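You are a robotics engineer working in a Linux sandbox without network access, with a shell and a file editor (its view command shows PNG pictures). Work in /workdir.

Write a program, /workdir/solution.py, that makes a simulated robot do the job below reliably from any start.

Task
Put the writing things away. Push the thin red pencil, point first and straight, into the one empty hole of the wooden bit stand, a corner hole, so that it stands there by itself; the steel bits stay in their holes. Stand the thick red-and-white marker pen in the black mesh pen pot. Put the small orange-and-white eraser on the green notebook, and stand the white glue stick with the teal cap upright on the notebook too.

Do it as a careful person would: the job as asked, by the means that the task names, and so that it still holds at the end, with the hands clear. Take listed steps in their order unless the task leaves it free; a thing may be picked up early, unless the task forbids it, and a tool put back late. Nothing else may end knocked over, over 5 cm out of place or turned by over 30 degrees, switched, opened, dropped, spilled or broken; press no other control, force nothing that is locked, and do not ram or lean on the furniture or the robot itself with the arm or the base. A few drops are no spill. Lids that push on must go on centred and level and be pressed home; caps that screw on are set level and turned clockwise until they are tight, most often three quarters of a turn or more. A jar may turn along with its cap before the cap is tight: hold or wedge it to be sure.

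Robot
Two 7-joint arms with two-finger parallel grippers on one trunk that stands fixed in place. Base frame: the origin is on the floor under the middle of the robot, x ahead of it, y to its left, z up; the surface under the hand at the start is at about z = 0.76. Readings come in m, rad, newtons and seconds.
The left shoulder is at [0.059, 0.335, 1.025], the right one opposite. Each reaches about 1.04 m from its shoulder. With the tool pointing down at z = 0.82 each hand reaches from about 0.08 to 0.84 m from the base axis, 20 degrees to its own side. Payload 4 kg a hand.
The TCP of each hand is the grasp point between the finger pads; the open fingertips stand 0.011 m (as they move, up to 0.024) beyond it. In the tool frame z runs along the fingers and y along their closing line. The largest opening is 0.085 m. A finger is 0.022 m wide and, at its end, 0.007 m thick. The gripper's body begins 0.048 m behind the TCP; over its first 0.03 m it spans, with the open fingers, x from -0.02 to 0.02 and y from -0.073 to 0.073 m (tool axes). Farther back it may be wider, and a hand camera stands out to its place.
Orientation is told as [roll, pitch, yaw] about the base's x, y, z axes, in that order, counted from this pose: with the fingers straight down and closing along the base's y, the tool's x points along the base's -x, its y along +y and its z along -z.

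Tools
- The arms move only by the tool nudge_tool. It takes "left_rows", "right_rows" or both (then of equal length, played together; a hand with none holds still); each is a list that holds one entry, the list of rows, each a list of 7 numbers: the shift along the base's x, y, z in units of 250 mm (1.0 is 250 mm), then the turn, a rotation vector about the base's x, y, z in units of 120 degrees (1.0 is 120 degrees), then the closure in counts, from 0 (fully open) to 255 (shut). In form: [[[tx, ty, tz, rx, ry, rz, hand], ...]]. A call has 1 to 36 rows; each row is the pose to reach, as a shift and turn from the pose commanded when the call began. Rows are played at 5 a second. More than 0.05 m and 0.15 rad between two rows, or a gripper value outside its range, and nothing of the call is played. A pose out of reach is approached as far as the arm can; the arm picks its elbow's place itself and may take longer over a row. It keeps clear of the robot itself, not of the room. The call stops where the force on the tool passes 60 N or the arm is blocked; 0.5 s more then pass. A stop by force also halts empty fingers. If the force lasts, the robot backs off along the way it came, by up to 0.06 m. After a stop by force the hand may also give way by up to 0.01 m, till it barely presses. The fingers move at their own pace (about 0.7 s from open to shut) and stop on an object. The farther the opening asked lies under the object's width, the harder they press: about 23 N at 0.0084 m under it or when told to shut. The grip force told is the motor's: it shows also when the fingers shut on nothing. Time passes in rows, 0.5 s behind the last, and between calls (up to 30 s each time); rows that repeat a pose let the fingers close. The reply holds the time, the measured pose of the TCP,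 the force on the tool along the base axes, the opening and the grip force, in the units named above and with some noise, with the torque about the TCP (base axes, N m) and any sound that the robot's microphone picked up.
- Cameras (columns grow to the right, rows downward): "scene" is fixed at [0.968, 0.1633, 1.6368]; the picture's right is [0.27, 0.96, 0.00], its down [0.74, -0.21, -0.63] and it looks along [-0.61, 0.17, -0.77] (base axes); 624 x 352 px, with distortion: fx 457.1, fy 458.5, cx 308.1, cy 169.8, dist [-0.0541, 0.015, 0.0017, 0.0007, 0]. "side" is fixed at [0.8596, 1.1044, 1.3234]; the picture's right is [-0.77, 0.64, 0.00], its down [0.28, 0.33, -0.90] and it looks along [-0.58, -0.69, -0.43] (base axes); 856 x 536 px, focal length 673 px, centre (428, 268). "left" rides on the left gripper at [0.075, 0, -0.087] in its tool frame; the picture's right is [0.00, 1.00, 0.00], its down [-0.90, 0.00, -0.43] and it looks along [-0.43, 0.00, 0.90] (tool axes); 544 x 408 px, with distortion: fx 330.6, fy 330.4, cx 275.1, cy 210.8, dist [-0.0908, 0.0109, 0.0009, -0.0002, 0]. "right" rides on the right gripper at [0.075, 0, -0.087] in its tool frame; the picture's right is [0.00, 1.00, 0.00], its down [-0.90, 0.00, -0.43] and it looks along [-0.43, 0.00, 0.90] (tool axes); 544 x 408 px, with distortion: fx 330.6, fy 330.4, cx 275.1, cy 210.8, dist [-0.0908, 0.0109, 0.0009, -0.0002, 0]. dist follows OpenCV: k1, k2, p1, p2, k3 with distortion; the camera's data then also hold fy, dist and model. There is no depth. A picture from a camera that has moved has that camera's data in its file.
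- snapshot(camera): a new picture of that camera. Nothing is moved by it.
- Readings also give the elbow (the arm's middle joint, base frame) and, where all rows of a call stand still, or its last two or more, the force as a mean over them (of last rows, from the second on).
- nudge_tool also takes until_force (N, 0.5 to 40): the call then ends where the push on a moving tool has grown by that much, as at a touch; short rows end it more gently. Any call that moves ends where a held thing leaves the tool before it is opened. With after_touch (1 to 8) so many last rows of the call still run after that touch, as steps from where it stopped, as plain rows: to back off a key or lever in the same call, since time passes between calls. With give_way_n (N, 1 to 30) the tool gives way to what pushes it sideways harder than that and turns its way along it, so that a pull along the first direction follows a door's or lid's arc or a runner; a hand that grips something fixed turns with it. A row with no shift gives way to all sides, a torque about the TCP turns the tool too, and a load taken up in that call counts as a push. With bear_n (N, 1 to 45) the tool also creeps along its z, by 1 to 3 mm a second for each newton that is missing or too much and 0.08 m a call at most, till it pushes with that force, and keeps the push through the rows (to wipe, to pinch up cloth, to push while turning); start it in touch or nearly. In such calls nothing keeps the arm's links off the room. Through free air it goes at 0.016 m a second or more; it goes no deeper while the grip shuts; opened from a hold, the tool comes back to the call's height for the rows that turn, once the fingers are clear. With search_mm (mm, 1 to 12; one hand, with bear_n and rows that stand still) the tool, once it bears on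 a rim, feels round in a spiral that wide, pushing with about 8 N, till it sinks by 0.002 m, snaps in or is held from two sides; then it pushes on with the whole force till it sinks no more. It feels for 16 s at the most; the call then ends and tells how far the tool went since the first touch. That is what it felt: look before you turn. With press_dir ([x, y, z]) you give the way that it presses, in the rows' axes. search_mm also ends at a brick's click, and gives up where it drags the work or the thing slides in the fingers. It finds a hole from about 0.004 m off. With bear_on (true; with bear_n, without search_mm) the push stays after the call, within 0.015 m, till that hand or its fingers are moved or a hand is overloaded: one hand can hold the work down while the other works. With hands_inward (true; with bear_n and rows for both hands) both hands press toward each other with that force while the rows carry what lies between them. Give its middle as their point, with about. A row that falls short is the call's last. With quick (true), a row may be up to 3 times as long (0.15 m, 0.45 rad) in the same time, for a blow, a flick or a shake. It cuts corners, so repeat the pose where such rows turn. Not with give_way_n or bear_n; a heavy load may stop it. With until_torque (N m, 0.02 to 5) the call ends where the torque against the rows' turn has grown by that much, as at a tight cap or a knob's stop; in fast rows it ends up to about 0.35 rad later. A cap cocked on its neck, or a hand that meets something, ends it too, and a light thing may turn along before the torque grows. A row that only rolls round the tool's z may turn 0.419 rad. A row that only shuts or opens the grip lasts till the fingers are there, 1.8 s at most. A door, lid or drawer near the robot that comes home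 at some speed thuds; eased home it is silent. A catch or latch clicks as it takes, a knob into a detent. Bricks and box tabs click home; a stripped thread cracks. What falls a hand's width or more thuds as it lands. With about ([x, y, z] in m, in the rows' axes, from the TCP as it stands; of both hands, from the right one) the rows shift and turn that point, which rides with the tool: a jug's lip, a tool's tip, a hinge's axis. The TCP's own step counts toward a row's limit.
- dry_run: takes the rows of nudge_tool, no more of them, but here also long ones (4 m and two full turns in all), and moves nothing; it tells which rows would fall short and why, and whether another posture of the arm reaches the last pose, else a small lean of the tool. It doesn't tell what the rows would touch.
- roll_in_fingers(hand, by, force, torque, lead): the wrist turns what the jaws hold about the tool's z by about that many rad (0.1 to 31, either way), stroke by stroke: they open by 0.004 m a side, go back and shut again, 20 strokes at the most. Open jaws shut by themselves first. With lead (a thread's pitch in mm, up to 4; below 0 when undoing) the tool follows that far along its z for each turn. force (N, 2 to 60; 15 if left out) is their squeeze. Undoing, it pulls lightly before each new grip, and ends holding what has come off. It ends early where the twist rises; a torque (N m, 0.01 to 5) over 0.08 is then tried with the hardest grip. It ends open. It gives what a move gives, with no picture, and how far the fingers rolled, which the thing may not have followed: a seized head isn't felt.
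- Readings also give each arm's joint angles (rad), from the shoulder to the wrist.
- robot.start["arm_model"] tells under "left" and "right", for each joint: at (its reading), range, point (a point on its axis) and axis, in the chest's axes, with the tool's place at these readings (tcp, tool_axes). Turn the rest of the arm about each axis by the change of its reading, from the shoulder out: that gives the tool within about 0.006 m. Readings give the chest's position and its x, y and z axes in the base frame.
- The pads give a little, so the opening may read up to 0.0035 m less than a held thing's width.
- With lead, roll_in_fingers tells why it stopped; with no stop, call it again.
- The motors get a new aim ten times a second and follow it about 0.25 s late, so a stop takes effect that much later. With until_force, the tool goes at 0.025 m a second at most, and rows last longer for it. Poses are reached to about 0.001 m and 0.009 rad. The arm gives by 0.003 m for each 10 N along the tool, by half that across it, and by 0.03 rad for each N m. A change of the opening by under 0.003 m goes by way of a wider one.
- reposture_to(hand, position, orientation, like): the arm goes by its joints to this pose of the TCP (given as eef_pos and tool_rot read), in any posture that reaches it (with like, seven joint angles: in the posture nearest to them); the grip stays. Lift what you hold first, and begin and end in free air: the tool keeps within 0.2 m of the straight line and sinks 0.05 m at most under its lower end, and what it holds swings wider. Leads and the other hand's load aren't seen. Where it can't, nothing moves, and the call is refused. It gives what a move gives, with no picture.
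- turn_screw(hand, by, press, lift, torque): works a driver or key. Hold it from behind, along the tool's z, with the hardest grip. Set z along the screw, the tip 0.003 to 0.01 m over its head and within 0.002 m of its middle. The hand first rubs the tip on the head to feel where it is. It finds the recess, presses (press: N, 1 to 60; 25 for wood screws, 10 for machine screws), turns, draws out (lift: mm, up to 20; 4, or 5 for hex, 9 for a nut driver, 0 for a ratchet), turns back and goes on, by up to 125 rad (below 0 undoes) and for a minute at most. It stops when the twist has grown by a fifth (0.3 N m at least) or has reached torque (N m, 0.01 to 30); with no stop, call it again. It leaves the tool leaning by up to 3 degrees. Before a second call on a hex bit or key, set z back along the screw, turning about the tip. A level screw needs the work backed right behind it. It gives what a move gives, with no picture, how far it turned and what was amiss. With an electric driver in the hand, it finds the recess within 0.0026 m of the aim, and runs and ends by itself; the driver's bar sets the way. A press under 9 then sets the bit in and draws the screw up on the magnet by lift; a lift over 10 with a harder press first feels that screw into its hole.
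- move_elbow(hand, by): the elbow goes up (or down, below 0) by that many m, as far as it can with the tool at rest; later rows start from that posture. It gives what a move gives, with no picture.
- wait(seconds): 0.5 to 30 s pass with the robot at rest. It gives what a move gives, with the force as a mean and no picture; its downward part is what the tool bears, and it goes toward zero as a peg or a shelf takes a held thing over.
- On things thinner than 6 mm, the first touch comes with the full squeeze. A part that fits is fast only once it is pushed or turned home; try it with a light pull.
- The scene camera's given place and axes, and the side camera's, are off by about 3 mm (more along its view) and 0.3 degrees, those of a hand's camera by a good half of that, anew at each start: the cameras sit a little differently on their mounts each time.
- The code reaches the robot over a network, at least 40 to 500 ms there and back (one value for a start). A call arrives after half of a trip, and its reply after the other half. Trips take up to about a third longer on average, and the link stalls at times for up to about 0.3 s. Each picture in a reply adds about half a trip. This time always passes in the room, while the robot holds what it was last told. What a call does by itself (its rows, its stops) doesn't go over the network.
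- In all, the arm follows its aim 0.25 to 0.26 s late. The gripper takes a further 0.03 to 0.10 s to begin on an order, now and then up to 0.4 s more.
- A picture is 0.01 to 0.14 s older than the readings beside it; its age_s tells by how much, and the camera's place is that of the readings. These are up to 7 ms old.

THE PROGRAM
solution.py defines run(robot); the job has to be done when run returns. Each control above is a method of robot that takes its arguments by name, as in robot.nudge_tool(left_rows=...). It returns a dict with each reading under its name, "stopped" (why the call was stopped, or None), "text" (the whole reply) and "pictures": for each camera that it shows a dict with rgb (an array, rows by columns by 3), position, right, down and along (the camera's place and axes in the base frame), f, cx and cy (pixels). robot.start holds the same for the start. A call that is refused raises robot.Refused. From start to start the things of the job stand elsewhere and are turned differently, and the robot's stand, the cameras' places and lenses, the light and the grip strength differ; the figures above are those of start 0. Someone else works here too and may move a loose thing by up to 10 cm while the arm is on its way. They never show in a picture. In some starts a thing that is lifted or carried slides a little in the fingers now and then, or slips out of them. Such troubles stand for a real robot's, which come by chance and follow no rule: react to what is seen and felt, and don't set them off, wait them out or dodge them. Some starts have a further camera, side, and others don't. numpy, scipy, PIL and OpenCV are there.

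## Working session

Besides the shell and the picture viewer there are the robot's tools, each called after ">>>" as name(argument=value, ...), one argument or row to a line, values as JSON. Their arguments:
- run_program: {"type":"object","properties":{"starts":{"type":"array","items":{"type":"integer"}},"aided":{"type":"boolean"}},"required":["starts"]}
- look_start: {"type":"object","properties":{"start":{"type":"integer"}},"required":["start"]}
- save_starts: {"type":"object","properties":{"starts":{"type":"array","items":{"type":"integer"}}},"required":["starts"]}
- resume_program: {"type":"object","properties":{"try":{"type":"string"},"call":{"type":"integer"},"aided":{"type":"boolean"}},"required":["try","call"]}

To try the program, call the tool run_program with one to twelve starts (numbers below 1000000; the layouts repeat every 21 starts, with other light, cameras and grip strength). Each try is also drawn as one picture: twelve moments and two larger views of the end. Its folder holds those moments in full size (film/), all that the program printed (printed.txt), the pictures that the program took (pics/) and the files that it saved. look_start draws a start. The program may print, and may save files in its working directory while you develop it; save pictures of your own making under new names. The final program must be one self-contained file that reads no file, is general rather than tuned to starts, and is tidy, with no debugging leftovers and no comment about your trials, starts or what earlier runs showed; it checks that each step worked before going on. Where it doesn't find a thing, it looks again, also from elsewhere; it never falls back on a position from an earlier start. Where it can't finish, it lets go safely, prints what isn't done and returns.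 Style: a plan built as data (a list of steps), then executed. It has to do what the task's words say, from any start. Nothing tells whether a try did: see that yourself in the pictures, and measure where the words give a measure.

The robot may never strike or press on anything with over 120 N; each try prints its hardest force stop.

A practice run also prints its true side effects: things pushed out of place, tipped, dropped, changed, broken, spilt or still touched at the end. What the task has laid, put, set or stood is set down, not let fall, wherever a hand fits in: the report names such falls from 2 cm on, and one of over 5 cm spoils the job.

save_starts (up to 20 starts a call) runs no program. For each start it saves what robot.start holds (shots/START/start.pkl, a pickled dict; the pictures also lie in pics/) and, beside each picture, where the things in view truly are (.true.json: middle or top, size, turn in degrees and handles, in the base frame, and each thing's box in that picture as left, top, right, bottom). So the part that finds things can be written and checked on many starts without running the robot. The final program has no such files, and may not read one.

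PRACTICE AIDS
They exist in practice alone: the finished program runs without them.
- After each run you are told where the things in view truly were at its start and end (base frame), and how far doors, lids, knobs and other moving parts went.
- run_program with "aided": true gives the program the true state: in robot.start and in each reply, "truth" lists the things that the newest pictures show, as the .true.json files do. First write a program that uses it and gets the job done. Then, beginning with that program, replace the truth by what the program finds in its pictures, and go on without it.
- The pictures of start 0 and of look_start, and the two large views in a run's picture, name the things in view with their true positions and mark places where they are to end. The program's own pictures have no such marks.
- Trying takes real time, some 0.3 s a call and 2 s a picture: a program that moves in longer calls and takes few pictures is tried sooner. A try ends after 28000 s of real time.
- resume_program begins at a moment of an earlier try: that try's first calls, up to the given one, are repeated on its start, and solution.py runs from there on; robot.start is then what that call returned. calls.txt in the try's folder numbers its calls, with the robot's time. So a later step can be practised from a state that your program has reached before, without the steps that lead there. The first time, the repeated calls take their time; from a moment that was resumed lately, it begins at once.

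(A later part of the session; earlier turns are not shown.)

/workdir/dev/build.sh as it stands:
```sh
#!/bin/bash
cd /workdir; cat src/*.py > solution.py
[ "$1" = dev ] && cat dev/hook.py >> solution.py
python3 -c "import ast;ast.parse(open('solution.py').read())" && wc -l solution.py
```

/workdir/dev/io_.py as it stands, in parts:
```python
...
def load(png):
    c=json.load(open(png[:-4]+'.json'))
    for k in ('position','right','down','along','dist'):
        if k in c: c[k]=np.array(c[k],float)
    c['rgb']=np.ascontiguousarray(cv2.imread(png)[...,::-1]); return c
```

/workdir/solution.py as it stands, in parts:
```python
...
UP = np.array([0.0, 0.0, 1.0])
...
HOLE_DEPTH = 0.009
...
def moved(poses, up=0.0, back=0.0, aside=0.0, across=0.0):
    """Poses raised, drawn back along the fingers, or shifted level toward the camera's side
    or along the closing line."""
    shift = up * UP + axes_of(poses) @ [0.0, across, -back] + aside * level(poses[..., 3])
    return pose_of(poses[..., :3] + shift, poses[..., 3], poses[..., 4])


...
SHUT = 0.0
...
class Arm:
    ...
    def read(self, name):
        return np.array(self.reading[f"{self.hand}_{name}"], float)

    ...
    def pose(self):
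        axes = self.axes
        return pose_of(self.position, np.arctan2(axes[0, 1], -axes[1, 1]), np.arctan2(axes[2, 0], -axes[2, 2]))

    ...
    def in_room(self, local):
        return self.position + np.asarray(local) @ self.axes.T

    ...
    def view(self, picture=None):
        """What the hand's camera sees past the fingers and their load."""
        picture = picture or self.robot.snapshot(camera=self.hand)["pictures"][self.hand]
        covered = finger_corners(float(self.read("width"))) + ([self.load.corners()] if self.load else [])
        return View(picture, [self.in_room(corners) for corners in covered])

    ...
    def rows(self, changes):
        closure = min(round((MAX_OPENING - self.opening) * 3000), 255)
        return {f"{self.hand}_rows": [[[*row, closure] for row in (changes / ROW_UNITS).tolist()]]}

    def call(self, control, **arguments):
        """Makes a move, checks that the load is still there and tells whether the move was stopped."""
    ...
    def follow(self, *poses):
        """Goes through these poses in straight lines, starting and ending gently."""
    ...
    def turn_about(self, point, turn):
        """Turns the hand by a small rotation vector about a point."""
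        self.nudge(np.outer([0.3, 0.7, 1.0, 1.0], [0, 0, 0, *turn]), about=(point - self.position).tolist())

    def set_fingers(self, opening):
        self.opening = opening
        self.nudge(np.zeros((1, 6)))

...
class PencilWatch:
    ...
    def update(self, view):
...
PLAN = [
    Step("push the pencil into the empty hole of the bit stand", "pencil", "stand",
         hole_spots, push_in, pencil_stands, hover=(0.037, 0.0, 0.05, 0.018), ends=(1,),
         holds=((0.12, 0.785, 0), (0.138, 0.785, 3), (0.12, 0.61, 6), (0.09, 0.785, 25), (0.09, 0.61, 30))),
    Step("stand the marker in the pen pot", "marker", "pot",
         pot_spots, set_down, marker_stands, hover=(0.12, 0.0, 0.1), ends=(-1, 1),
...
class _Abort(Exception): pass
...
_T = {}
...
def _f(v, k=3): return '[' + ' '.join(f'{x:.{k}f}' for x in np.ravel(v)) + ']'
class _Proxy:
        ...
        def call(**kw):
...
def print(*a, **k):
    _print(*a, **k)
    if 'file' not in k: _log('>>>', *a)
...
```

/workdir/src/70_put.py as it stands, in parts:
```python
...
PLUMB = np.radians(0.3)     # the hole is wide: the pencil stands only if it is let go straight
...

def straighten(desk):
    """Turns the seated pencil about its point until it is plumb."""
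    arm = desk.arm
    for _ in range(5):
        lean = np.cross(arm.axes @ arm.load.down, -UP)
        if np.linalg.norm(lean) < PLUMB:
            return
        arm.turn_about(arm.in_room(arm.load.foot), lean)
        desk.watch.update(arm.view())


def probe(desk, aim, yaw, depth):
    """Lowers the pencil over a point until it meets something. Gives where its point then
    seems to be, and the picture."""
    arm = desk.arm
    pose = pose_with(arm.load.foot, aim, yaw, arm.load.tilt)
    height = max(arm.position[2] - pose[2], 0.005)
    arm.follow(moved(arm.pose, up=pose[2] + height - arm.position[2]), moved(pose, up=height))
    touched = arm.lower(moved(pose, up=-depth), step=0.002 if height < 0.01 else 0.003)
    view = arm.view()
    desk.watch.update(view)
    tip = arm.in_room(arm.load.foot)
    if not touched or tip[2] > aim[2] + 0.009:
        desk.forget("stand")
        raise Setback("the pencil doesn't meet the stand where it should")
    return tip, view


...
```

>>> run_program(
  starts=[0,1,3,14,27,30],
  aided=true,
)

```text
start 0: the program ran to its end; ended at 192 s after 173 calls; force stops 0; side effects: none; picture: runs/016_start0/film.png
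truly, at the start (base frame, m): pencil middle [0.32, 0.35, 0.764], turned -90.0 degrees; stand hole for the size eight star bit top [0.407, 0.428, 0.77], turned -90.0 degrees; marker pen middle [0.32, 0.55, 0.769], turned -90.0 degrees; pen pot middle [0.39, 0.243, 0.809], turned 107.0 degrees; eraser middle [0.33, 0.765, 0.766], turned -62.0 degrees; notebook middle [0.55, 0.592, 0.766], turned 88.0 degrees; glue stick middle [0.436, 0.132, 0.808], turned 0.0 degrees; two millimetre hex bit middle [0.433, 0.428, 0.783], turned 0.0 degrees; size ten star bit middle [0.407, 0.404, 0.783], turned 0.0 degrees; two and a half millimetre hex bit middle [0.433, 0.404, 0.783], turned 0.0 degrees; size fifteen star bit middle [0.407, 0.38, 0.783], turned 0.0 degrees; three millimetre hex bit middle [0.433, 0.38, 0.783], turned 0.0 degrees; size twenty star bit middle [0.407, 0.356, 0.783], turned 0.0 degrees; bit stand middle [0.42, 0.38, 0.769], turned -90.0 degrees; four millimetre hex bit middle [0.433, 0.356, 0.783], turned 0.0 degrees; small cross bit middle [0.407, 0.332, 0.783], turned 0.0 degrees
truly, at the end (base frame, m): pencil middle [0.411, 0.454, 0.852], turned -99.0 degrees; stand hole for the size eight star bit top [0.407, 0.428, 0.77], turned -90.0 degrees; marker pen middle [0.32, 0.55, 0.769], turned -90.0 degrees; pen pot middle [0.39, 0.243, 0.809], turned 107.0 degrees; eraser middle [0.33, 0.765, 0.766], turned -62.0 degrees; notebook middle [0.55, 0.592, 0.766], turned 88.0 degrees; glue stick middle [0.436, 0.132, 0.808], turned 0.0 degrees
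  the pencil isn't where it belongs
  the pencil doesn't stay where it was seen
  the pencil doesn't stay where it was seen
ABORT

start 1: the program ran to its end; ended at 192 s after 253 calls; force stops 0; side effects: none; picture: runs/016_start1/film.png
truly, at the start (base frame, m): pencil middle [0.37, 0.45, 0.764], turned -90.0 degrees; stand hole for the size eight star bit top [0.457, 0.528, 0.77], turned -90.0 degrees; marker pen middle [0.37, 0.65, 0.769], turned -90.0 degrees; pen pot middle [0.453, 0.314, 0.809], turned -82.0 degrees; eraser middle [0.473, 0.959, 0.766], turned 131.0 degrees; notebook middle [0.625, 0.685, 0.766], turned -54.0 degrees; glue stick middle [0.337, 0.176, 0.808], turned 101.0 degrees; small cross bit middle [0.457, 0.432, 0.783], turned 0.0 degrees; size twenty star bit middle [0.457, 0.456, 0.783], turned 0.0 degrees; size fifteen star bit middle [0.457, 0.48, 0.783], turned 0.0 degrees; narrow flat bit middle [0.483, 0.432, 0.783], turned 0.0 degrees; four millimetre hex bit middle [0.483, 0.456, 0.783], turned 0.0 degrees; size ten star bit middle [0.457, 0.504, 0.783], turned 0.0 degrees; three millimetre hex bit middle [0.483, 0.48, 0.783], turned 0.0 degrees; two and a half millimetre hex bit middle [0.483, 0.504, 0.783], turned 0.0 degrees; bit stand middle [0.47, 0.48, 0.769], turned -90.0 degrees
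truly, at the end (base frame, m): pencil middle [0.445, 0.554, 0.851], turned -66.0 degrees; stand hole for the size eight star bit top [0.457, 0.528, 0.77], turned -90.0 degrees; marker pen middle [0.37, 0.65, 0.769], turned -90.0 degrees; pen pot middle [0.453, 0.314, 0.809], turned -82.0 degrees; eraser middle [0.473, 0.959, 0.766], turned 131.0 degrees; notebook middle [0.625, 0.685, 0.766], turned -54.0 degrees; glue stick middle [0.337, 0.176, 0.808], turned 101.0 degrees; size fifteen star bit middle [0.457, 0.48, 0.783], turned 0.0 degrees; size twenty star bit middle [0.457, 0.456, 0.783], turned 0.0 degrees; bit stand middle [0.47, 0.48, 0.769], turned -90.0 degrees; three millimetre hex bit middle [0.483, 0.48, 0.783], turned 0.0 degrees; small cross bit middle [0.457, 0.432, 0.783], turned 0.0 degrees; four millimetre hex bit middle [0.483, 0.456, 0.783], turned 0.0 degrees; narrow flat bit middle [0.483, 0.432, 0.783], turned 0.0 degrees; cross screwdriver middle [0.654, 0.515, 0.771], turned 3.0 degrees; flat screwdriver middle [0.659, 0.465, 0.771], turned -2.0 degrees
  the pencil slipped out of the fingers
  and the left arm was stopped on its way
  the pencil isn't where it belongs
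  the pencil doesn't stay where it was seen
  the pencil doesn't stay where it was seen
  the pencil doesn't stay where it was seen
  the pencil doesn't stay where it was seen
NOT DONE: push the pencil into the empty hole of the bit stand
ABORT

start 3: the program ran to its end; ended at 197 s after 122 calls; force stops 0; side effects: none; picture: runs/016_start3/film.png
truly, at the start (base frame, m): pencil middle [0.58, -0.014, 0.764], turned -135.0 degrees; stand hole for the size eight star bit top [0.697, -0.021, 0.77], turned -135.0 degrees; marker pen middle [0.721, 0.127, 0.769], turned -135.0 degrees; pen pot middle [0.354, -0.182, 0.809], turned 43.0 degrees; eraser middle [0.873, 0.152, 0.766], turned -66.0 degrees; notebook middle [0.964, -0.115, 0.766], turned -150.0 degrees; glue stick middle [0.535, -0.183, 0.808], turned -143.0 degrees; size twenty star bit middle [0.646, -0.071, 0.783], turned -45.0 degrees; small cross bit middle [0.629, -0.088, 0.783], turned -45.0 degrees; size fifteen star bit middle [0.663, -0.054, 0.783], turned -45.0 degrees; bit stand middle [0.672, -0.064, 0.769], turned -135.0 degrees; four millimetre hex bit middle [0.664, -0.09, 0.783], turned -45.0 degrees; three millimetre hex bit middle [0.681, -0.073, 0.783], turned -45.0 degrees; narrow flat bit middle [0.647, -0.107, 0.783], turned -45.0 degrees; two and a half millimetre hex bit middle [0.698, -0.056, 0.783], turned -45.0 degrees
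truly, at the end (base frame, m): pencil middle [0.696, -0.021, 0.856], turned 160.0 degrees; stand hole for the size eight star bit top [0.697, -0.021, 0.77], turned -135.0 degrees; marker pen middle [0.357, -0.177, 0.831], turned -133.0 degrees; pen pot middle [0.354, -0.182, 0.809], turned 43.0 degrees; eraser middle [0.874, 0.153, 0.766], turned -66.0 degrees; notebook middle [0.964, -0.115, 0.766], turned -150.0 degrees; glue stick middle [0.535, -0.183, 0.808], turned -143.0 degrees; bit stand middle [0.672, -0.064, 0.769], turned -135.0 degrees; three millimetre hex bit middle [0.681, -0.073, 0.783], turned -45.0 degrees; four millimetre hex bit middle [0.664, -0.09, 0.783], turned -45.0 degrees; small cross bit middle [0.629, -0.088, 0.783], turned -45.0 degrees; narrow flat bit middle [0.647, -0.107, 0.783], turned -45.0 degrees; cross screwdriver middle [0.827, -0.169, 0.771], turned -42.0 degrees; flat screwdriver middle [0.795, -0.208, 0.771], turned -47.0 degrees; magnetic bit handle middle [0.749, -0.233, 0.771], turned -44.0 degrees; tip-end screw middle [1.089, 0.044, 0.767], turned -137.0 degrees
  the pot doesn't stay where it was seen
  the left hand can't get at the notebook
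  the left hand can't get at the notebook
ABORT

start 14: the program ran to its end; ended at 140 s after 99 calls; force stops 0; side effects: none; picture: runs/016_start14/film.png
truly, at the start (base frame, m): pencil middle [0.509, 0.057, 0.764], turned -135.0 degrees; stand hole for the size eight star bit top [0.626, 0.05, 0.77], turned -135.0 degrees; marker pen middle [0.651, 0.198, 0.769], turned -135.0 degrees; pen pot middle [0.335, -0.171, 0.809], turned -73.0 degrees; eraser middle [0.727, 0.27, 0.766], turned 126.0 degrees; notebook middle [0.868, -0.03, 0.766], turned 54.0 degrees; glue stick middle [0.495, 0.089, 0.808], turned 123.0 degrees; small cross bit middle [0.558, -0.018, 0.783], turned -45.0 degrees; narrow flat bit middle [0.576, -0.036, 0.783], turned -45.0 degrees; size twenty star bit middle [0.575, -0.001, 0.783], turned -45.0 degrees; four millimetre hex bit middle [0.593, -0.019, 0.783], turned -45.0 degrees; size fifteen star bit middle [0.592, 0.016, 0.783], turned -45.0 degrees
truly, at the end (base frame, m): pencil middle [0.534, 0.071, 0.764], turned 0.0 degrees; stand hole for the size eight star bit top [0.626, 0.05, 0.77], turned -135.0 degrees; marker pen middle [0.328, -0.174, 0.831], turned -130.0 degrees; pen pot middle [0.335, -0.171, 0.809], turned -73.0 degrees; eraser middle [0.834, 0.005, 0.779], turned 119.0 degrees; notebook middle [0.868, -0.03, 0.766], turned 54.0 degrees; glue stick middle [0.89, -0.039, 0.821], turned -177.0 degrees; right lamp switch middle [0.571, -0.947, 1.124], turned to 9.0 degrees (shut -9.0, open 9.0); ring light switch middle [0.61, -0.907, 1.124], turned to 9.0 degrees (shut -9.0, open 9.0); left lamp switch middle [0.65, -0.868, 1.124], turned to 9.0 degrees (shut -9.0, open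 9.0)
truly, parts that move: right lamp switch turns from -9 (shut) to 9 (open) degrees: 9 at the start, 9 to 9 on the way, 9 at the end; ring light switch turns from -9 (shut) to 9 (open) degrees: 9 at the start, 9 to 9 on the way, 9 at the end; left lamp switch turns from -9 (shut) to 9 (open) degrees: 9 at the start, 9 to 9 on the way, 9 at the end
  the pencil isn't where it belongs
  no grip on the pencil serves
  no grip on the pencil serves
  no grip on the pencil serves
  no grip on the pencil serves
  no grip on the pencil serves
NOT DONE: push the pencil into the empty hole of the bit stand

start 27: the program ran to its end; ended at 192 s after 190 calls; force stops 0; side effects: none; picture: runs/016_start27/film.png
truly, at the start (base frame, m): pencil middle [0.37, 0.4, 0.764], turned -90.0 degrees; stand hole for the size eight star bit top [0.457, 0.478, 0.77], turned -90.0 degrees; marker pen middle [0.37, 0.6, 0.769], turned -90.0 degrees; pen pot middle [0.483, 0.148, 0.809], turned 71.0 degrees; eraser middle [0.519, 0.877, 0.766], turned 43.0 degrees; notebook middle [0.654, 0.596, 0.766], turned -86.0 degrees; glue stick middle [0.438, 0.255, 0.808], turned 176.0 degrees; size fifteen star bit middle [0.457, 0.43, 0.783], turned 0.0 degrees; size ten star bit middle [0.457, 0.454, 0.783], turned 0.0 degrees; size twenty star bit middle [0.457, 0.406, 0.783], turned 0.0 degrees; three millimetre hex bit middle [0.483, 0.43, 0.783], turned 0.0 degrees; small cross bit middle [0.457, 0.382, 0.783], turned 0.0 degrees; two and a half millimetre hex bit middle [0.483, 0.454, 0.783], turned 0.0 degrees; four millimetre hex bit middle [0.483, 0.406, 0.783], turned 0.0 degrees; two millimetre hex bit middle [0.483, 0.478, 0.783], turned 0.0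 degrees; narrow flat bit middle [0.483, 0.382, 0.783], turned 0.0 degrees
truly, at the end (base frame, m): pencil middle [0.507, 0.398, 0.78], turned 138.0 degrees; stand hole for the size eight star bit top [0.457, 0.478, 0.77], turned -90.0 degrees; marker pen middle [0.37, 0.6, 0.769], turned -90.0 degrees; pen pot middle [0.483, 0.148, 0.809], turned 71.0 degrees; eraser middle [0.519, 0.877, 0.766], turned 43.0 degrees; notebook middle [0.654, 0.596, 0.766], turned -86.0 degrees; glue stick middle [0.438, 0.255, 0.808], turned 176.0 degrees; narrow flat bit middle [0.483, 0.382, 0.783], turned 0.0 degrees; magnetic bit handle middle [0.644, 0.365, 0.771], turned 1.0 degrees; four millimetre hex bit middle [0.483, 0.406, 0.783], turned 0.0 degrees; small cross bit middle [0.457, 0.382, 0.783], turned 0.0 degrees; left cross screw middle [0.626, 0.286, 0.777], turned -84.0 degrees; flat screwdriver middle [0.659, 0.415, 0.771], turned -2.0 degrees; three millimetre hex bit middle [0.483, 0.43, 0.783], turned -2.0 degrees; size twenty star bit middle [0.457, 0.406, 0.783], turned 0.0 degrees; right cross screw middle [0.629, 0.262, 0.777], turned -84.0 degrees
  the pencil isn't where it belongs
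  the pencil doesn't meet the stand where it should
  the pencil doesn't stay where it was seen
  the pencil doesn't stay where it was seen
  the pencil doesn't stay where it was seen
ABORT

start 30: the program ran to its end; ended at 193 s after 217 calls; force stops 0; side effects: none; picture: runs/016_start30/film.png
truly, at the start (base frame, m): pencil middle [0.544, 0.092, 0.764], turned -135.0 degrees; stand hole for the size eight star bit top [0.661, 0.086, 0.77], turned -135.0 degrees; marker pen middle [0.686, 0.233, 0.769], turned -135.0 degrees; pen pot middle [0.312, -0.093, 0.809], turned 24.0 degrees; eraser middle [0.792, 0.348, 0.766], turned -107.0 degrees; notebook middle [0.897, 0.198, 0.766], turned -125.0 degrees; glue stick middle [0.487, -0.127, 0.808], turned -2.0 degrees; screw test block middle [0.622, -0.198, 0.77], turned -129.0 degrees; small cross bit middle [0.593, 0.018, 0.783], turned -45.0 degrees; narrow flat bit middle [0.612, -0.001, 0.783], turned -45.0 degrees; size twenty star bit middle [0.61, 0.035, 0.783], turned -45.0 degrees; four millimetre hex bit middle [0.629, 0.016, 0.783], turned -45.0 degrees; size fifteen star bit middle [0.627, 0.052, 0.783], turned -45.0 degrees; three millimetre hex bit middle [0.646, 0.033, 0.783], turned -45.0 degrees; size ten star bit middle [0.644, 0.069, 0.783], turned -45.0 degrees; magnetic bit handle middle [0.713, -0.127, 0.771], turned -44.0 degrees
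truly, at the end (base frame, m): pencil middle [0.644, 0.066, 0.852], turned 45.0 degrees; stand hole for the size eight star bit top [0.661, 0.086, 0.77], turned -135.0 degrees; marker pen middle [0.686, 0.233, 0.769], turned -135.0 degrees; pen pot middle [0.312, -0.093, 0.809], turned 24.0 degrees; eraser middle [0.792, 0.348, 0.766], turned -107.0 degrees; notebook middle [0.897, 0.198, 0.766], turned -125.0 degrees; glue stick middle [0.487, -0.127, 0.808], turned -2.0 degrees; small cross bit middle [0.593, 0.018, 0.783], turned -45.0 degrees; narrow flat bit middle [0.612, -0.001, 0.783], turned -45.0 degrees; size twenty star bit middle [0.61, 0.035, 0.783], turned -45.0 degrees; four millimetre hex bit middle [0.629, 0.016, 0.783], turned -45.0 degrees; size fifteen star bit middle [0.627, 0.052, 0.783], turned -45.0 degrees; three millimetre hex bit middle [0.646, 0.033, 0.783], turned -45.0 degrees; bit stand middle [0.636, 0.042, 0.769], turned -135.0 degrees; size ten star bit middle [0.644, 0.069, 0.783], turned -45.0 degrees; two and a half millimetre hex bit middle [0.663, 0.05, 0.783], turned -45.0 degrees
  the pencil isn't where it belongs
  the pencil isn't where it belongs
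  the pencil doesn't stay where it was seen
  the pencil doesn't stay where it was seen
ABORT
```

```bash
cd /workdir; for s in 0 1 3 14 27 30; do echo == $s; awk '/centre_hole/{f=1} f{print} /isn.t where|see marker/{if(f)exit}' runs/016_start$s/log.txt | grep -E "WATCH|centre_hole|TRUTH pencil.*85[0-4]\]|w0.02|>>>" | sed 's/centre \[[^]]*\] //; s/hole \[.*//' | cut -c1-130 | head -14; done
```

```text
== 0
    centre_hole 0.90 shift [1.2 4.2] err [-1.1 2.3] cpu 0.0
    WATCH lean [-0.76 0.09] tip [0.4349 0.4694 0.8042] true ([0.435, 0.469, 0.893], -9.0, [0.807, 0.979]) 
    WATCH lean [-0.52 0.03] tip [0.3953 0.4323 0.7767] true ([0.396, 0.432, 0.865], -18.0, [0.779, 0.951]) 
    centre_hole 0.96 shift [0.0 0.0] err [-1.1 2.3] cpu 0.0
    WATCH lean [-0.45 -0.22] tip [0.4056 0.4296 0.7677] true ([0.406, 0.429, 0.856], 14.0, [0.77, 0.942]) 
    WATCH lean [0.28 0.16] tip [0.4049 0.4286 0.7679] true ([0.407, 0.428, 0.856], -83.0, [0.77, 0.942]) 
    WATCH lean [0.37 0.27] tip [0.4046 0.4283 0.7677] true ([0.407, 0.428, 0.856], -88.0, [0.77, 0.942]) 
    WATCH lean [-0.30 -0.09] tip [0.4048 0.4285 0.7676] true ([0.406, 0.428, 0.856], 4.0, [0.77, 0.942]) 
    WATCH lean [-0.27 -0.27] tip [0.4048 0.4288 0.7677] true ([0.406, 0.428, 0.856], 5.0, [0.77, 0.942]) 
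    WATCH lean [0.47 0.28] tip [0.4042 0.4288 0.7677] true ([0.406, 0.429, 0.856], -87.0, [0.77, 0.942]) 
#37 t50.8 nudge l n1 p[0.4117 0.4496 0.8992] y75 t-46 w0.0283 f[-0.8 0.0 -0.3] q[-0.3 1.5 -0.3 1.5 -0.6]
#38 t52.3 nudge l n5 p[0.4265 0.5060 0.9840] y75 t-46 w0.0283 f[-0.1 0.2 0.1] q[-0.3 1.2 -0.3 1.8 -0.7]
      TRUTH pencil [0.406 0.429 0.856] -> [0.411 0.454 0.852] yaw -87.0->-99.0 tilt 109 z [0.769, 0.934]
#41 t56.4 nudge l n14 p[0.3634 0.2731 1.0300] y75 t40 w0.0283 f[0.1 0.6 0.1] q[-0.3 1.9 0.6 1.5 -2.4]
== 1
    centre_hole 0.90 shift [0.3 3.9] err [-2.0 4.4] cpu 0.0
    WATCH lean [0.72 -0.02] tip [0.4557 0.5812 0.8037] true ([0.458, 0.582, 0.894], -173.0, [0.808, 0.98]) 
    WATCH lean [0.82 0.03] tip [0.4438 0.5282 0.7746] true ([0.446, 0.529, 0.865], -174.0, [0.779, 0.951]) 
    centre_hole 0.95 shift [-0.3 -0.9] err [-2.3 3.5] cpu 0.0
    WATCH lean [0.53 0.11] tip [0.4559 0.5283 0.7655] true ([0.458, 0.529, 0.856], -144.0, [0.77, 0.942]) 
    WATCH lean [0.13 0.01] tip [0.4558 0.5277 0.7657] true ([0.457, 0.528, 0.856], -171.0, [0.77, 0.942]) 
#42 t59.8 nudge l n1 p[0.4509 0.5491 0.8976] y105 t-45 w0.0269 f[-1.0 0.7 0.1] q[-0.6 1.4 -0.3 1.3 -1.0]
#43 t61.4 nudge l n5 p[0.4370 0.6049 0.9841] y105 t-45 w0.0269 f[-0.2 -0.3 -0.2] q[-0.6 1.2 -0.3 1.6 -1.0]
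      TRUTH pencil [0.457 0.528 0.856] -> [0.445 0.554 0.851] yaw -171.0->-66.0 tilt 108 z [0.769, 0.933]
#46 t65.5 nudge l n14 p[0.4975 0.3730 1.0265] y105 t40 w0.0269 f[0.2 -1.0 0.4] q[-0.4 1.4 0.7 1.7 -2.4]
>>>   the pencil isn't where it belongs
== 3
    centre_hole 0.94 shift [-2.7 -1.8] err [-3.6 -1.2] cpu 0.0
    WATCH lean [-0.00 -1.51] tip [0.6457 -0.0010 0.8058] true ([0.646, -0.002, 0.895], 97.0, [0.808, 0.981]) 
    WATCH lean [-0.07 -1.57] tip [0.6932 -0.0128 0.7762] true ([0.693, -0.014, 0.865], 99.0, [0.779, 0.951]) 
    centre_hole 0.99 shift [0.9 0.0] err [-2.7 -1.2] cpu 0.0
    WATCH lean [0.61 -1.40] tip [0.6962 -0.0228 0.7674] true ([0.697, -0.023, 0.856], 112.0, [0.77, 0.942]) 
    WATCH lean [0.16 -0.03] tip [0.6956 -0.0228 0.7673] true ([0.696, -0.021, 0.856], 139.0, [0.77, 0.942]) 
#29 t58.0 nudge l n1 p[0.6748 -0.0212 0.8967] y-180 t-45 w0.028 f[-0.1 0.8 -0.2] q[0.3 1.5 1.0 0.4 1.5]
#30 t60.0 nudge l n5 p[0.6172 -0.0209 0.9837] y-180 t-45 w0.028 f[0.7 0.2 -0.4] q[0.2 1.6 0.9 0.6 1.6]
== 14
    centre_hole 0.98 shift [3.0 -0.3] err [0.8 -0.9] cpu 0.0
    WATCH lean [0.69 -0.89] tip [0.5720 0.0681 0.8082] true ([0.574, 0.068, 0.892], 97.0, [0.805, 0.978]) 
    WATCH lean [0.15 -1.22] tip [0.6267 0.0596 0.7810] true ([0.628, 0.06, 0.865], 79.0, [0.779, 0.951]) 
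    centre_hole 0.97 shift [0.3 -0.3] err [1.1 -1.2] cpu 0.0
    WATCH lean [0.84 -1.04] tip [0.6239 0.0493 0.7720] true ([0.626, 0.05, 0.856], 99.0, [0.77, 0.942]) 
    WATCH lean [-0.45 0.54] tip [0.6240 0.0487 0.7723] true ([0.624, 0.051, 0.856], -26.0, [0.77, 0.942]) 
    WATCH lean [0.17 0.20] tip [0.6245 0.0482 0.7723] true ([0.625, 0.05, 0.856], -22.0, [0.77, 0.942]) 
#31 t45.0 nudge l n1 p[0.6036 0.0505 0.9189] y-180 t-46 w0.0281 f[0.0 -0.1 -0.4] q[0.5 1.9 1.4 0.2 1.1]
#32 t46.6 nudge l n5 p[0.5458 0.0514 1.0036] y-180 t-46 w0.0281 f[0.1 -0.7 -0.1] q[0.3 1.9 1.1 0.5 1.5]
#35 t51.6 nudge l n20 p[0.6237 0.2064 1.0341] y-90 t40 w0.0281 f[0.5 0.6 0.3] q[-0.1 1.1 -0.7 1.4 1.8]
>>>   the pencil isn't where it belongs
== 27
    centre_hole 0.93 shift [1.2 0.3] err [1.1 0.9] cpu 0.0
    WATCH lean [-0.92 -0.21] tip [0.4785 0.5283 0.8065] true ([0.477, 0.528, 0.893], -16.0, [0.807, 0.979]) 
    WATCH lean [-0.79 0.16] tip [0.4464 0.4780 0.7784] true ([0.445, 0.478, 0.865], -40.0, [0.779, 0.951]) 
    centre_hole 0.94 shift [-0.6 -0.3] err [0.5 0.6] cpu 0.0
    WATCH lean [-0.44 -0.15] tip [0.4584 0.4780 0.7693] true ([0.457, 0.477, 0.856], -15.0, [0.77, 0.942]) 
    WATCH lean [-0.17 0.08] tip [0.4576 0.4787 0.7693] true ([0.457, 0.478, 0.856], -40.0, [0.77, 0.942]) 
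#29 t45.8 nudge l n1 p[0.4566 0.5000 0.8991] y90 t-46 w0.0281 f[-0.4 -0.6 0.8] q[-0.5 1.4 -0.2 1.4 -0.9]
#30 t47.4 nudge l n5 p[0.4574 0.5568 0.9845] y90 t-46 w0.0281 f[0.1 0.5 0.2] q[-0.5 1.1 -0.2 1.7 -0.9]
#33 t51.4 nudge l n14 p[0.4569 0.3188 1.0310] y90 t41 w0.0281 f[0.1 -0.6 -0.6] q[-0.5 1.6 0.7 1.6 -2.4]
>>>   the pencil isn't where it belongs
== 30
    centre_hole 0.95 shift [-1.5 0.9] err [-0.7 -2.3] cpu 0.0
    WATCH lean [0.25 -0.44] tip [0.6116 0.0987 0.8046] true ([0.612, 0.1, 0.892], 96.0, [0.806, 0.978]) 
    WATCH lean [0.64 -0.46] tip [0.6599 0.0933 0.7778] true ([0.661, 0.095, 0.865], 134.0, [0.779, 0.951]) 
    centre_hole 0.98 shift [0.0 -0.3] err [-0.7 -2.6] cpu 0.0
    WATCH lean [1.03 -0.42] tip [0.6608 0.0830 0.7689] true ([0.663, 0.084, 0.856], 147.0, [0.77, 0.942]) 
    WATCH lean [-0.49 -0.04] tip [0.6605 0.0834 0.7689] true ([0.66, 0.085, 0.856], 30.0, [0.77, 0.942]) 
    WATCH lean [0.08 -0.15] tip [0.6600 0.0839 0.7694] true ([0.66, 0.085, 0.857], 73.0, [0.771, 0.943]) 
#35 t57.1 nudge l n1 p[0.6387 0.0851 0.9010] y-180 t-47 w0.0285 f[-0.1 0.5 0.7] q[0.8 1.9 1.1 -0.1 1.3]
#36 t58.8 nudge l n5 p[0.5818 0.0859 0.9853] y-180 t-47 w0.0285 f[-0.5 -0.7 0.1] q[0.5 2.0 1.1 0.3 1.5]
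#39 t64.0 nudge l n20 p[0.6580 0.2428 1.0317] y-91 t40 w0.0285 f[-0.6 0.4 -0.6] q[-0.1 0.9 -0.6 1.5 1.8]
>>>   the pencil isn't where it belongs
```

```bash
cd /workdir; cat > dev/exp.py <<'EOF'
import numpy as np
def run(robot):
    h='left'; w=robot.start[h+'_width']
    def show(tag,r=None):
        t=[t for t in robot.snapshot(camera=h)['truth'] if t['name']=='pencil']
        print(tag, t and (t[0]['centre'],t[0]['yaw']), r and (r[h+'_width'],r[h+'_finger_force'],r[h+'_eef_pos'],r[h+'_force']))
    def fingers(o,n=1): return robot.nudge_tool(left_rows=[[[0,0,0,0,0,0,min(255,round((0.0852-o)*3000))]]*n])
    print(w); show('held')
    show('light',fingers(w-0.0010))
    show('open',fingers(w+0.006))
    robot.wait(seconds=1.0); show('1s')
    show('wide',fingers(w+0.02))
    robot.wait(seconds=1.0); show('2s')
EOF
cp dev/exp.py solution.py; grep -n "" runs/016_start27/calls.txt | sed -n 26,31p | cut -c1-120
```

```text
26:26 43.0 s snapshot
27:27 44.5 s nudge_tool
28:28 44.5 s snapshot
29:29 45.8 s nudge_tool
30:30 47.4 s nudge_tool
31:31 47.5 s snapshot
```

>>> resume_program(
  try="runs/016_start27",
  call=27,
  aided=true,
)

```text
start 27: the program ran to its end; ended at 52 s after 11 calls; force stops 0; side effects: none; picture: runs/017_start27/film.png
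truly, at the start (base frame, m): pencil middle [0.37, 0.4, 0.764], turned -90.0 degrees; stand hole for the size eight star bit top [0.457, 0.478, 0.77], turned -90.0 degrees; marker pen middle [0.37, 0.6, 0.769], turned -90.0 degrees; pen pot middle [0.483, 0.148, 0.809], turned 71.0 degrees; eraser middle [0.519, 0.877, 0.766], turned 43.0 degrees; notebook middle [0.654, 0.596, 0.766], turned -86.0 degrees; glue stick middle [0.438, 0.255, 0.808], turned 176.0 degrees; size fifteen star bit middle [0.457, 0.43, 0.783], turned 0.0 degrees; size ten star bit middle [0.457, 0.454, 0.783], turned 0.0 degrees; size twenty star bit middle [0.457, 0.406, 0.783], turned 0.0 degrees; three millimetre hex bit middle [0.483, 0.43, 0.783], turned 0.0 degrees; small cross bit middle [0.457, 0.382, 0.783], turned 0.0 degrees; two and a half millimetre hex bit middle [0.483, 0.454, 0.783], turned 0.0 degrees; four millimetre hex bit middle [0.483, 0.406, 0.783], turned 0.0 degrees; two millimetre hex bit middle [0.483, 0.478, 0.783], turned 0.0 degrees; narrow flat bit middle [0.483, 0.382, 0.783], turned 0.0 degrees
truly, at the end (base frame, m): pencil middle [0.457, 0.478, 0.856], turned -68.0 degrees; stand hole for the size eight star bit top [0.457, 0.478, 0.77], turned -90.0 degrees; marker pen middle [0.37, 0.6, 0.769], turned -90.0 degrees; pen pot middle [0.483, 0.148, 0.809], turned 71.0 degrees; eraser middle [0.519, 0.877, 0.766], turned 43.0 degrees; notebook middle [0.654, 0.596, 0.766], turned -86.0 degrees; glue stick middle [0.438, 0.255, 0.808], turned 176.0 degrees; two millimetre hex bit middle [0.483, 0.478, 0.783], turned 0.0 degrees; size ten star bit middle [0.457, 0.454, 0.783], turned 0.0 degrees; two and a half millimetre hex bit middle [0.483, 0.454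, 0.783], turned 0.0 degrees; size fifteen star bit middle [0.457, 0.43, 0.783], turned 0.0 degrees; three millimetre hex bit middle [0.483, 0.43, 0.783], turned 0.0 degrees; bit stand middle [0.47, 0.43, 0.769], turned -90.0 degrees; size twenty star bit middle [0.457, 0.406, 0.783], turned 0.0 degrees; four millimetre hex bit middle [0.483, 0.406, 0.783], turned 0.0 degrees; small cross bit middle [0.457, 0.382, 0.783], turned 0.0 degrees
0.0066
held ([0.457, 0.478, 0.856], -81.0) None
light ([0.457, 0.478, 0.856], -75.0) (0.0066, 5.4, [0.4568, 0.4993, 0.8986], [0.0, 0.0, -0.3])
open ([0.457, 0.478, 0.856], -68.0) (0.0125, 0.1, [0.4568, 0.4993, 0.8986], [-0.2, -1.0, 0.1])
1s ([0.457, 0.478, 0.856], -68.0) None
wide ([0.457, 0.478, 0.856], -68.0) (0.0264, 0.0, [0.4568, 0.4993, 0.8986], [-0.2, 0.0, -0.4])
2s ([0.457, 0.478, 0.856], -68.0) None
```

```bash
cd /workdir; python3 - <<'EOF'
def sub(path, old, new, count=1):
    s=open(path).read(); assert old in s, (path, old[:60]); open(path,'w').write(s.replace(old,new,count))
p='src/70_put.py'
s=open(p).read()
a=s.index('def straighten'); b=s.index('def probe')
s=s[:a]+'''def stand_up(desk):
    """Eases the grip on the seated pencil, turns it about its point until it is plumb,
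    and takes the pads off it without a jolt."""
    arm = desk.arm
    width = float(arm.read("width"))
    arm.set_fingers(width - 0.001)
    for _ in range(8):
        desk.watch.update(arm.view())
        lean = np.cross(arm.axes @ arm.load.down, -UP)
        if np.linalg.norm(lean) < PLUMB:
            break
        arm.turn_about(arm.in_room(arm.load.foot), 0.7 * lean)
    arm.set_fingers(width + 0.005)


'''+s[b:]
s=s.replace("            straighten(desk)\n","            stand_up(desk)\n")
open(p,'w').write(s)
EOF
cat > dev/hook_pencil.py <<'EOF'

# ---- repeated releases
del PLAN[1:]
TRIES = 3
_su = stand_up
def stand_up(desk):
    arm = desk.arm; res = ''
    for k in range(5):
        _su(desk); l = np.degrees(np.linalg.norm(np.cross(arm.axes @ arm.load.down, UP)))
        arm.call(arm.robot.wait if 0 else arm.robot.nudge_tool, **arm.rows(np.zeros((3, 6))))
        arm.view(); d = np.array(_T['pencil']['centre'][:2]) - _T['hole']['top'][:2]
        ok = np.linalg.norm(d) < 0.0026
        res += f' {l:.2f}' + ('+' if ok else f'FELL{_f(d*1e3,0)}yaw{np.degrees(arm.pose[3]):.0f}')
        if not ok or k == 4: break
        arm.set_fingers(SHUT); desk.watch.update(arm.view())
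        aim = arm.in_room(arm.load.foot) + HOLE_DEPTH * UP; yaw = arm.pose[3]
        arm.follow(moved(arm.pose, up=0.014)); arm.follow(moved(arm.pose, across=0.01))
        tip, _ = probe(desk, aim, yaw, HOLE_DEPTH + 0.005)
        if tip[2] > aim[2] - 0.006: res += ' missed'; break
    print('RELEASES', res); raise _Abort()
EOF
dev/build.sh dev; cat dev/hook_pencil.py >> solution.py
```

```text
1601 solution.py
```

>>> run_program(
  starts=[0,1,14,27,30,33],
  aided=true,
)

```text
start 0: the program ran to its end; ended at 53 s after 39 calls; force stops 0; side effects: none; picture: runs/018_start0/film.png
truly, at the start (base frame, m): pencil middle [0.32, 0.35, 0.764], turned -90.0 degrees; stand hole for the size eight star bit top [0.407, 0.428, 0.77], turned -90.0 degrees; marker pen middle [0.32, 0.55, 0.769], turned -90.0 degrees; pen pot middle [0.39, 0.243, 0.809], turned 107.0 degrees; eraser middle [0.33, 0.765, 0.766], turned -62.0 degrees; notebook middle [0.55, 0.592, 0.766], turned 88.0 degrees; glue stick middle [0.436, 0.132, 0.808], turned 0.0 degrees; two millimetre hex bit middle [0.433, 0.428, 0.783], turned 0.0 degrees; size ten star bit middle [0.407, 0.404, 0.783], turned 0.0 degrees; two and a half millimetre hex bit middle [0.433, 0.404, 0.783], turned 0.0 degrees; size fifteen star bit middle [0.407, 0.38, 0.783], turned 0.0 degrees; three millimetre hex bit middle [0.433, 0.38, 0.783], turned 0.0 degrees; size twenty star bit middle [0.407, 0.356, 0.783], turned 0.0 degrees; bit stand middle [0.42, 0.38, 0.769], turned -90.0 degrees; four millimetre hex bit middle [0.433, 0.356, 0.783], turned 0.0 degrees; small cross bit middle [0.407, 0.332, 0.783], turned 0.0 degrees
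truly, at the end (base frame, m): pencil middle [0.409, 0.402, 0.852], turned 96.0 degrees; stand hole for the size eight star bit top [0.407, 0.428, 0.77], turned -90.0 degrees; marker pen middle [0.32, 0.55, 0.769], turned -90.0 degrees; pen pot middle [0.39, 0.243, 0.809], turned 107.0 degrees; eraser middle [0.33, 0.765, 0.766], turned -62.0 degrees; notebook middle [0.55, 0.592, 0.766], turned 88.0 degrees; glue stick middle [0.436, 0.132, 0.808], turned 0.0 degrees; two millimetre hex bit middle [0.433, 0.428, 0.783], turned 0.0 degrees; size ten star bit middle [0.407, 0.404, 0.783], turned 0.0 degrees; two and a half millimetre hex bit middle [0.433, 0.404, 0.783], turned 0.0 degrees; size fifteen star bit middle [0.407, 0.38, 0.783], turned 0.0 degrees; three millimetre hex bit middle [0.433, 0.38, 0.783], turned 0.0 degrees; bit stand middle [0.42, 0.38, 0.769], turned -90.0 degrees; size twenty star bit middle [0.407, 0.356, 0.783], turned 0.0 degrees; four millimetre hex bit middle [0.433, 0.356, 0.783], turned 0.0 degrees; small cross bit middle [0.407, 0.332, 0.783], turned 0.0 degrees
RELEASES  0.16FELL[2 -26]yaw75
ABORT

start 1: the program ran to its end; ended at 97 s after 81 calls; force stops 0; side effects: none; picture: runs/018_start1/film.png
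truly, at the start (base frame, m): pencil middle [0.37, 0.45, 0.764], turned -90.0 degrees; stand hole for the size eight star bit top [0.457, 0.528, 0.77], turned -90.0 degrees; marker pen middle [0.37, 0.65, 0.769], turned -90.0 degrees; pen pot middle [0.453, 0.314, 0.809], turned -82.0 degrees; eraser middle [0.473, 0.959, 0.766], turned 131.0 degrees; notebook middle [0.625, 0.685, 0.766], turned -54.0 degrees; glue stick middle [0.337, 0.176, 0.808], turned 101.0 degrees; small cross bit middle [0.457, 0.432, 0.783], turned 0.0 degrees; size twenty star bit middle [0.457, 0.456, 0.783], turned 0.0 degrees; size fifteen star bit middle [0.457, 0.48, 0.783], turned 0.0 degrees; narrow flat bit middle [0.483, 0.432, 0.783], turned 0.0 degrees; four millimetre hex bit middle [0.483, 0.456, 0.783], turned 0.0 degrees; size ten star bit middle [0.457, 0.504, 0.783], turned 0.0 degrees; three millimetre hex bit middle [0.483, 0.48, 0.783], turned 0.0 degrees; two and a half millimetre hex bit middle [0.483, 0.504, 0.783], turned 0.0 degrees; bit stand middle [0.47, 0.48, 0.769], turned -90.0 degrees
truly, at the end (base frame, m): pencil middle [0.395, 0.455, 0.764], turned 60.0 degrees; stand hole for the size eight star bit top [0.457, 0.528, 0.77], turned -90.0 degrees; marker pen middle [0.37, 0.65, 0.769], turned -90.0 degrees; pen pot middle [0.453, 0.314, 0.809], turned -82.0 degrees; eraser middle [0.473, 0.959, 0.766], turned 131.0 degrees; notebook middle [0.625, 0.685, 0.766], turned -54.0 degrees; glue stick middle [0.337, 0.176, 0.808], turned 101.0 degrees; size ten star bit middle [0.457, 0.504, 0.783], turned 0.0 degrees; size fifteen star bit middle [0.457, 0.48, 0.783], turned 0.0 degrees; two and a half millimetre hex bit middle [0.483, 0.504, 0.783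], turned 0.0 degrees; two millimetre hex bit middle [0.483, 0.528, 0.783], turned 0.0 degrees; three millimetre hex bit middle [0.483, 0.48, 0.783], turned 0.0 degrees; bit stand middle [0.47, 0.48, 0.769], turned -90.0 degrees; cross screwdriver middle [0.654, 0.515, 0.771], turned 3.0 degrees; flat screwdriver middle [0.659, 0.465, 0.771], turned -2.0 degrees; magnetic bit handle middle [0.644, 0.415, 0.771], turned 1.0 degrees
  the pencil slipped out of the fingers
RELEASES  0.27+ 0.44+ 0.09FELL[-62 -73]yaw-120
ABORT

start 14: the program ran to its end; ended at 48 s after 35 calls; force stops 0; side effects: none; picture: runs/018_start14/film.png
truly, at the start (base frame, m): pencil middle [0.509, 0.057, 0.764], turned -135.0 degrees; stand hole for the size eight star bit top [0.626, 0.05, 0.77], turned -135.0 degrees; marker pen middle [0.651, 0.198, 0.769], turned -135.0 degrees; pen pot middle [0.335, -0.171, 0.809], turned -73.0 degrees; eraser middle [0.727, 0.27, 0.766], turned 126.0 degrees; notebook middle [0.868, -0.03, 0.766], turned 54.0 degrees; glue stick middle [0.495, 0.089, 0.808], turned 123.0 degrees; small cross bit middle [0.558, -0.018, 0.783], turned -45.0 degrees; narrow flat bit middle [0.576, -0.036, 0.783], turned -45.0 degrees; size twenty star bit middle [0.575, -0.001, 0.783], turned -45.0 degrees; four millimetre hex bit middle [0.593, -0.019, 0.783], turned -45.0 degrees; size fifteen star bit middle [0.592, 0.016, 0.783], turned -45.0 degrees
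truly, at the end (base frame, m): pencil middle [0.531, 0.05, 0.792], turned 5.0 degrees; stand hole for the size eight star bit top [0.626, 0.05, 0.77], turned -135.0 degrees; marker pen middle [0.651, 0.198, 0.769], turned -135.0 degrees; pen pot middle [0.335, -0.171, 0.809], turned -73.0 degrees; eraser middle [0.727, 0.27, 0.766], turned 126.0 degrees; notebook middle [0.868, -0.03, 0.766], turned 54.0 degrees; glue stick middle [0.495, 0.089, 0.808], turned 123.0 degrees; size ten star bit middle [0.609, 0.033, 0.783], turned -45.0 degrees; size fifteen star bit middle [0.592, 0.016, 0.783], turned -45.0 degrees; two and a half millimetre hex bit middle [0.627, 0.015, 0.783], turned -45.0 degrees; two millimetre hex bit middle [0.644, 0.032, 0.783], turned -45.0 degrees; three millimetre hex bit middle [0.61, -0.002, 0.783], turned -45.0 degrees; size twenty star bit middle [0.575, -0.001, 0.783], turned -45.0 degrees; four millimetre hex bit middle [0.593, -0.019, 0.783], turned -45.0 degrees; bit stand middle [0.601, 0.007, 0.769], turned -135.0 degrees; small cross bit middle [0.558, -0.018, 0.783], turned -45.0 degrees
truly, parts that move: right lamp switch turns from -9 (shut) to 9 (open) degrees: 9 at the start, 9 to 9 on the way, 9 at the end; ring light switch turns from -9 (shut) to 9 (open) degrees: 9 at the start, 9 to 9 on the way, 9 at the end; left lamp switch turns from -9 (shut) to 9 (open) degrees: 9 at the start, 9 to 9 on the way, 9 at the end
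RELEASES  0.07FELL[-88 -3]yaw-180
ABORT

start 27: the program ran to its end; ended at 49 s after 36 calls; force stops 0; side effects: none; picture: runs/018_start27/film.png
truly, at the start (base frame, m): pencil middle [0.37, 0.4, 0.764], turned -90.0 degrees; stand hole for the size eight star bit top [0.457, 0.478, 0.77], turned -90.0 degrees; marker pen middle [0.37, 0.6, 0.769], turned -90.0 degrees; pen pot middle [0.483, 0.148, 0.809], turned 71.0 degrees; eraser middle [0.519, 0.877, 0.766], turned 43.0 degrees; notebook middle [0.654, 0.596, 0.766], turned -86.0 degrees; glue stick middle [0.438, 0.255, 0.808], turned 176.0 degrees; size fifteen star bit middle [0.457, 0.43, 0.783], turned 0.0 degrees; size ten star bit middle [0.457, 0.454, 0.783], turned 0.0 degrees; size twenty star bit middle [0.457, 0.406, 0.783], turned 0.0 degrees; three millimetre hex bit middle [0.483, 0.43, 0.783], turned 0.0 degrees; small cross bit middle [0.457, 0.382, 0.783], turned 0.0 degrees; two and a half millimetre hex bit middle [0.483, 0.454, 0.783], turned 0.0 degrees; four millimetre hex bit middle [0.483, 0.406, 0.783], turned 0.0 degrees; two millimetre hex bit middle [0.483, 0.478, 0.783], turned 0.0 degrees; narrow flat bit middle [0.483, 0.382, 0.783], turned 0.0 degrees
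truly, at the end (base frame, m): pencil middle [0.456, 0.504, 0.852], turned -88.0 degrees; stand hole for the size eight star bit top [0.457, 0.478, 0.77], turned -90.0 degrees; marker pen middle [0.37, 0.6, 0.769], turned -90.0 degrees; pen pot middle [0.483, 0.148, 0.809], turned 71.0 degrees; eraser middle [0.519, 0.877, 0.766], turned 43.0 degrees; notebook middle [0.654, 0.596, 0.766], turned -86.0 degrees; glue stick middle [0.438, 0.255, 0.808], turned 176.0 degrees; size ten star bit middle [0.457, 0.454, 0.783], turned 0.0 degrees; size fifteen star bit middle [0.457, 0.43, 0.783], turned 0.0 degrees; two and a half millimetre hex bit middle [0.483, 0.454, 0.783], turned 0.0 degrees; two millimetre hex bit middle [0.483, 0.478, 0.783], turned 0.0 degrees; three millimetre hex bit middle [0.483, 0.43, 0.783], turned 0.0 degrees; size twenty star bit middle [0.457, 0.406, 0.783], turned 0.0 degrees; four millimetre hex bit middle [0.483, 0.406, 0.783], turned 0.0 degrees; bit stand middle [0.47, 0.43, 0.769], turned -90.0 degrees; small cross bit middle [0.457, 0.382, 0.783], turned 0.0 degrees
RELEASES  0.30FELL[-1 26]yaw-120
ABORT

start 30: the program ran to its end; ended at 64 s after 43 calls; force stops 0; side effects: none; picture: runs/018_start30/film.png
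truly, at the start (base frame, m): pencil middle [0.544, 0.092, 0.764], turned -135.0 degrees; stand hole for the size eight star bit top [0.661, 0.086, 0.77], turned -135.0 degrees; marker pen middle [0.686, 0.233, 0.769], turned -135.0 degrees; pen pot middle [0.312, -0.093, 0.809], turned 24.0 degrees; eraser middle [0.792, 0.348, 0.766], turned -107.0 degrees; notebook middle [0.897, 0.198, 0.766], turned -125.0 degrees; glue stick middle [0.487, -0.127, 0.808], turned -2.0 degrees; screw test block middle [0.622, -0.198, 0.77], turned -129.0 degrees; small cross bit middle [0.593, 0.018, 0.783], turned -45.0 degrees; narrow flat bit middle [0.612, -0.001, 0.783], turned -45.0 degrees; size twenty star bit middle [0.61, 0.035, 0.783], turned -45.0 degrees; four millimetre hex bit middle [0.629, 0.016, 0.783], turned -45.0 degrees; size fifteen star bit middle [0.627, 0.052, 0.783], turned -45.0 degrees; three millimetre hex bit middle [0.646, 0.033, 0.783], turned -45.0 degrees; size ten star bit middle [0.644, 0.069, 0.783], turned -45.0 degrees; magnetic bit handle middle [0.713, -0.127, 0.771], turned -44.0 degrees
truly, at the end (base frame, m): pencil middle [0.764, 0.088, 0.764], turned 177.0 degrees; stand hole for the size eight star bit top [0.661, 0.085, 0.77], turned -135.0 degrees; marker pen middle [0.686, 0.233, 0.769], turned -135.0 degrees; pen pot middle [0.312, -0.093, 0.809], turned 24.0 degrees; eraser middle [0.792, 0.348, 0.766], turned -107.0 degrees; notebook middle [0.897, 0.198, 0.766], turned -125.0 degrees; glue stick middle [0.487, -0.127, 0.808], turned -2.0 degrees; size ten star bit middle [0.644, 0.069, 0.783], turned -45.0 degrees; size fifteen star bit middle [0.627, 0.052, 0.783], turned -45.0 degrees; two and a half millimetre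 hex bit middle [0.663, 0.05, 0.783], turned -45.0 degrees; two millimetre hex bit middle [0.68, 0.067, 0.783], turned -45.0 degrees; three millimetre hex bit middle [0.646, 0.033, 0.783], turned -45.0 degrees; size twenty star bit middle [0.61, 0.035, 0.783], turned -45.0 degrees; bit stand middle [0.636, 0.042, 0.769], turned -135.0 degrees; four millimetre hex bit middle [0.629, 0.016, 0.783], turned -45.0 degrees; small cross bit middle [0.593, 0.018, 0.783], turned -45.0 degrees
RELEASES  0.14FELL[103 3]yaw180
ABORT

start 33: the program ran to its end; ended at 66 s after 41 calls; force stops 0; side effects: pencil is still touched; picture: runs/018_start33/film.png
truly, at the start (base frame, m): pencil middle [0.32, 0.45, 0.764], turned -90.0 degrees; stand hole for the size eight star bit top [0.407, 0.528, 0.77], turned -90.0 degrees; marker pen middle [0.32, 0.65, 0.769], turned -90.0 degrees; pen pot middle [0.33, 0.221, 0.809], turned 152.0 degrees; eraser middle [0.355, 0.925, 0.766], turned -94.0 degrees; notebook middle [0.676, 0.694, 0.766], turned 113.0 degrees; glue stick middle [0.441, 0.154, 0.808], turned 51.0 degrees; small cross bit middle [0.407, 0.432, 0.783], turned 0.0 degrees; size twenty star bit middle [0.407, 0.456, 0.783], turned 0.0 degrees; size fifteen star bit middle [0.407, 0.48, 0.783], turned 0.0 degrees; size ten star bit middle [0.407, 0.504, 0.783], turned 0.0 degrees; four millimetre hex bit middle [0.433, 0.456, 0.783], turned 0.0 degrees; narrow flat bit middle [0.433, 0.432, 0.783], turned 0.0 degrees; three millimetre hex bit middle [0.433, 0.48, 0.783], turned 0.0 degrees; two and a half millimetre hex bit middle [0.433, 0.504, 0.783], turned 0.0 degrees; bit stand middle [0.42, 0.48, 0.769], turned -90.0 degrees
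truly, at the end (base frame, m): pencil middle [0.401, 0.552, 0.852], turned -77.0 degrees; stand hole for the size eight star bit top [0.407, 0.528, 0.77], turned -90.0 degrees; marker pen middle [0.32, 0.65, 0.769], turned -90.0 degrees; pen pot middle [0.33, 0.221, 0.809], turned 152.0 degrees; eraser middle [0.355, 0.925, 0.766], turned -94.0 degrees; notebook middle [0.676, 0.694, 0.766], turned 113.0 degrees; glue stick middle [0.441, 0.154, 0.808], turned 51.0 degrees; two millimetre hex bit middle [0.433, 0.528, 0.783], turned 5.0 degrees; size ten star bit middle [0.407, 0.504, 0.783], turned 5.0 degrees; two and a half millimetre hex bit middle [0.433, 0.504, 0.783], turned 5.0 degrees; size fifteen star bit middle [0.407, 0.48, 0.783], turned 5.0 degrees; three millimetre hex bit middle [0.433, 0.48, 0.783], turned 5.0 degrees; bit stand middle [0.42, 0.48, 0.769], turned -90.0 degrees; size twenty star bit middle [0.407, 0.456, 0.783], turned 5.0 degrees; four millimetre hex bit middle [0.433, 0.456, 0.783], turned 5.0 degrees; small cross bit middle [0.407, 0.432, 0.783], turned 5.0 degrees
RELEASES  0.26FELL[-6 24]yaw105
ABORT
```

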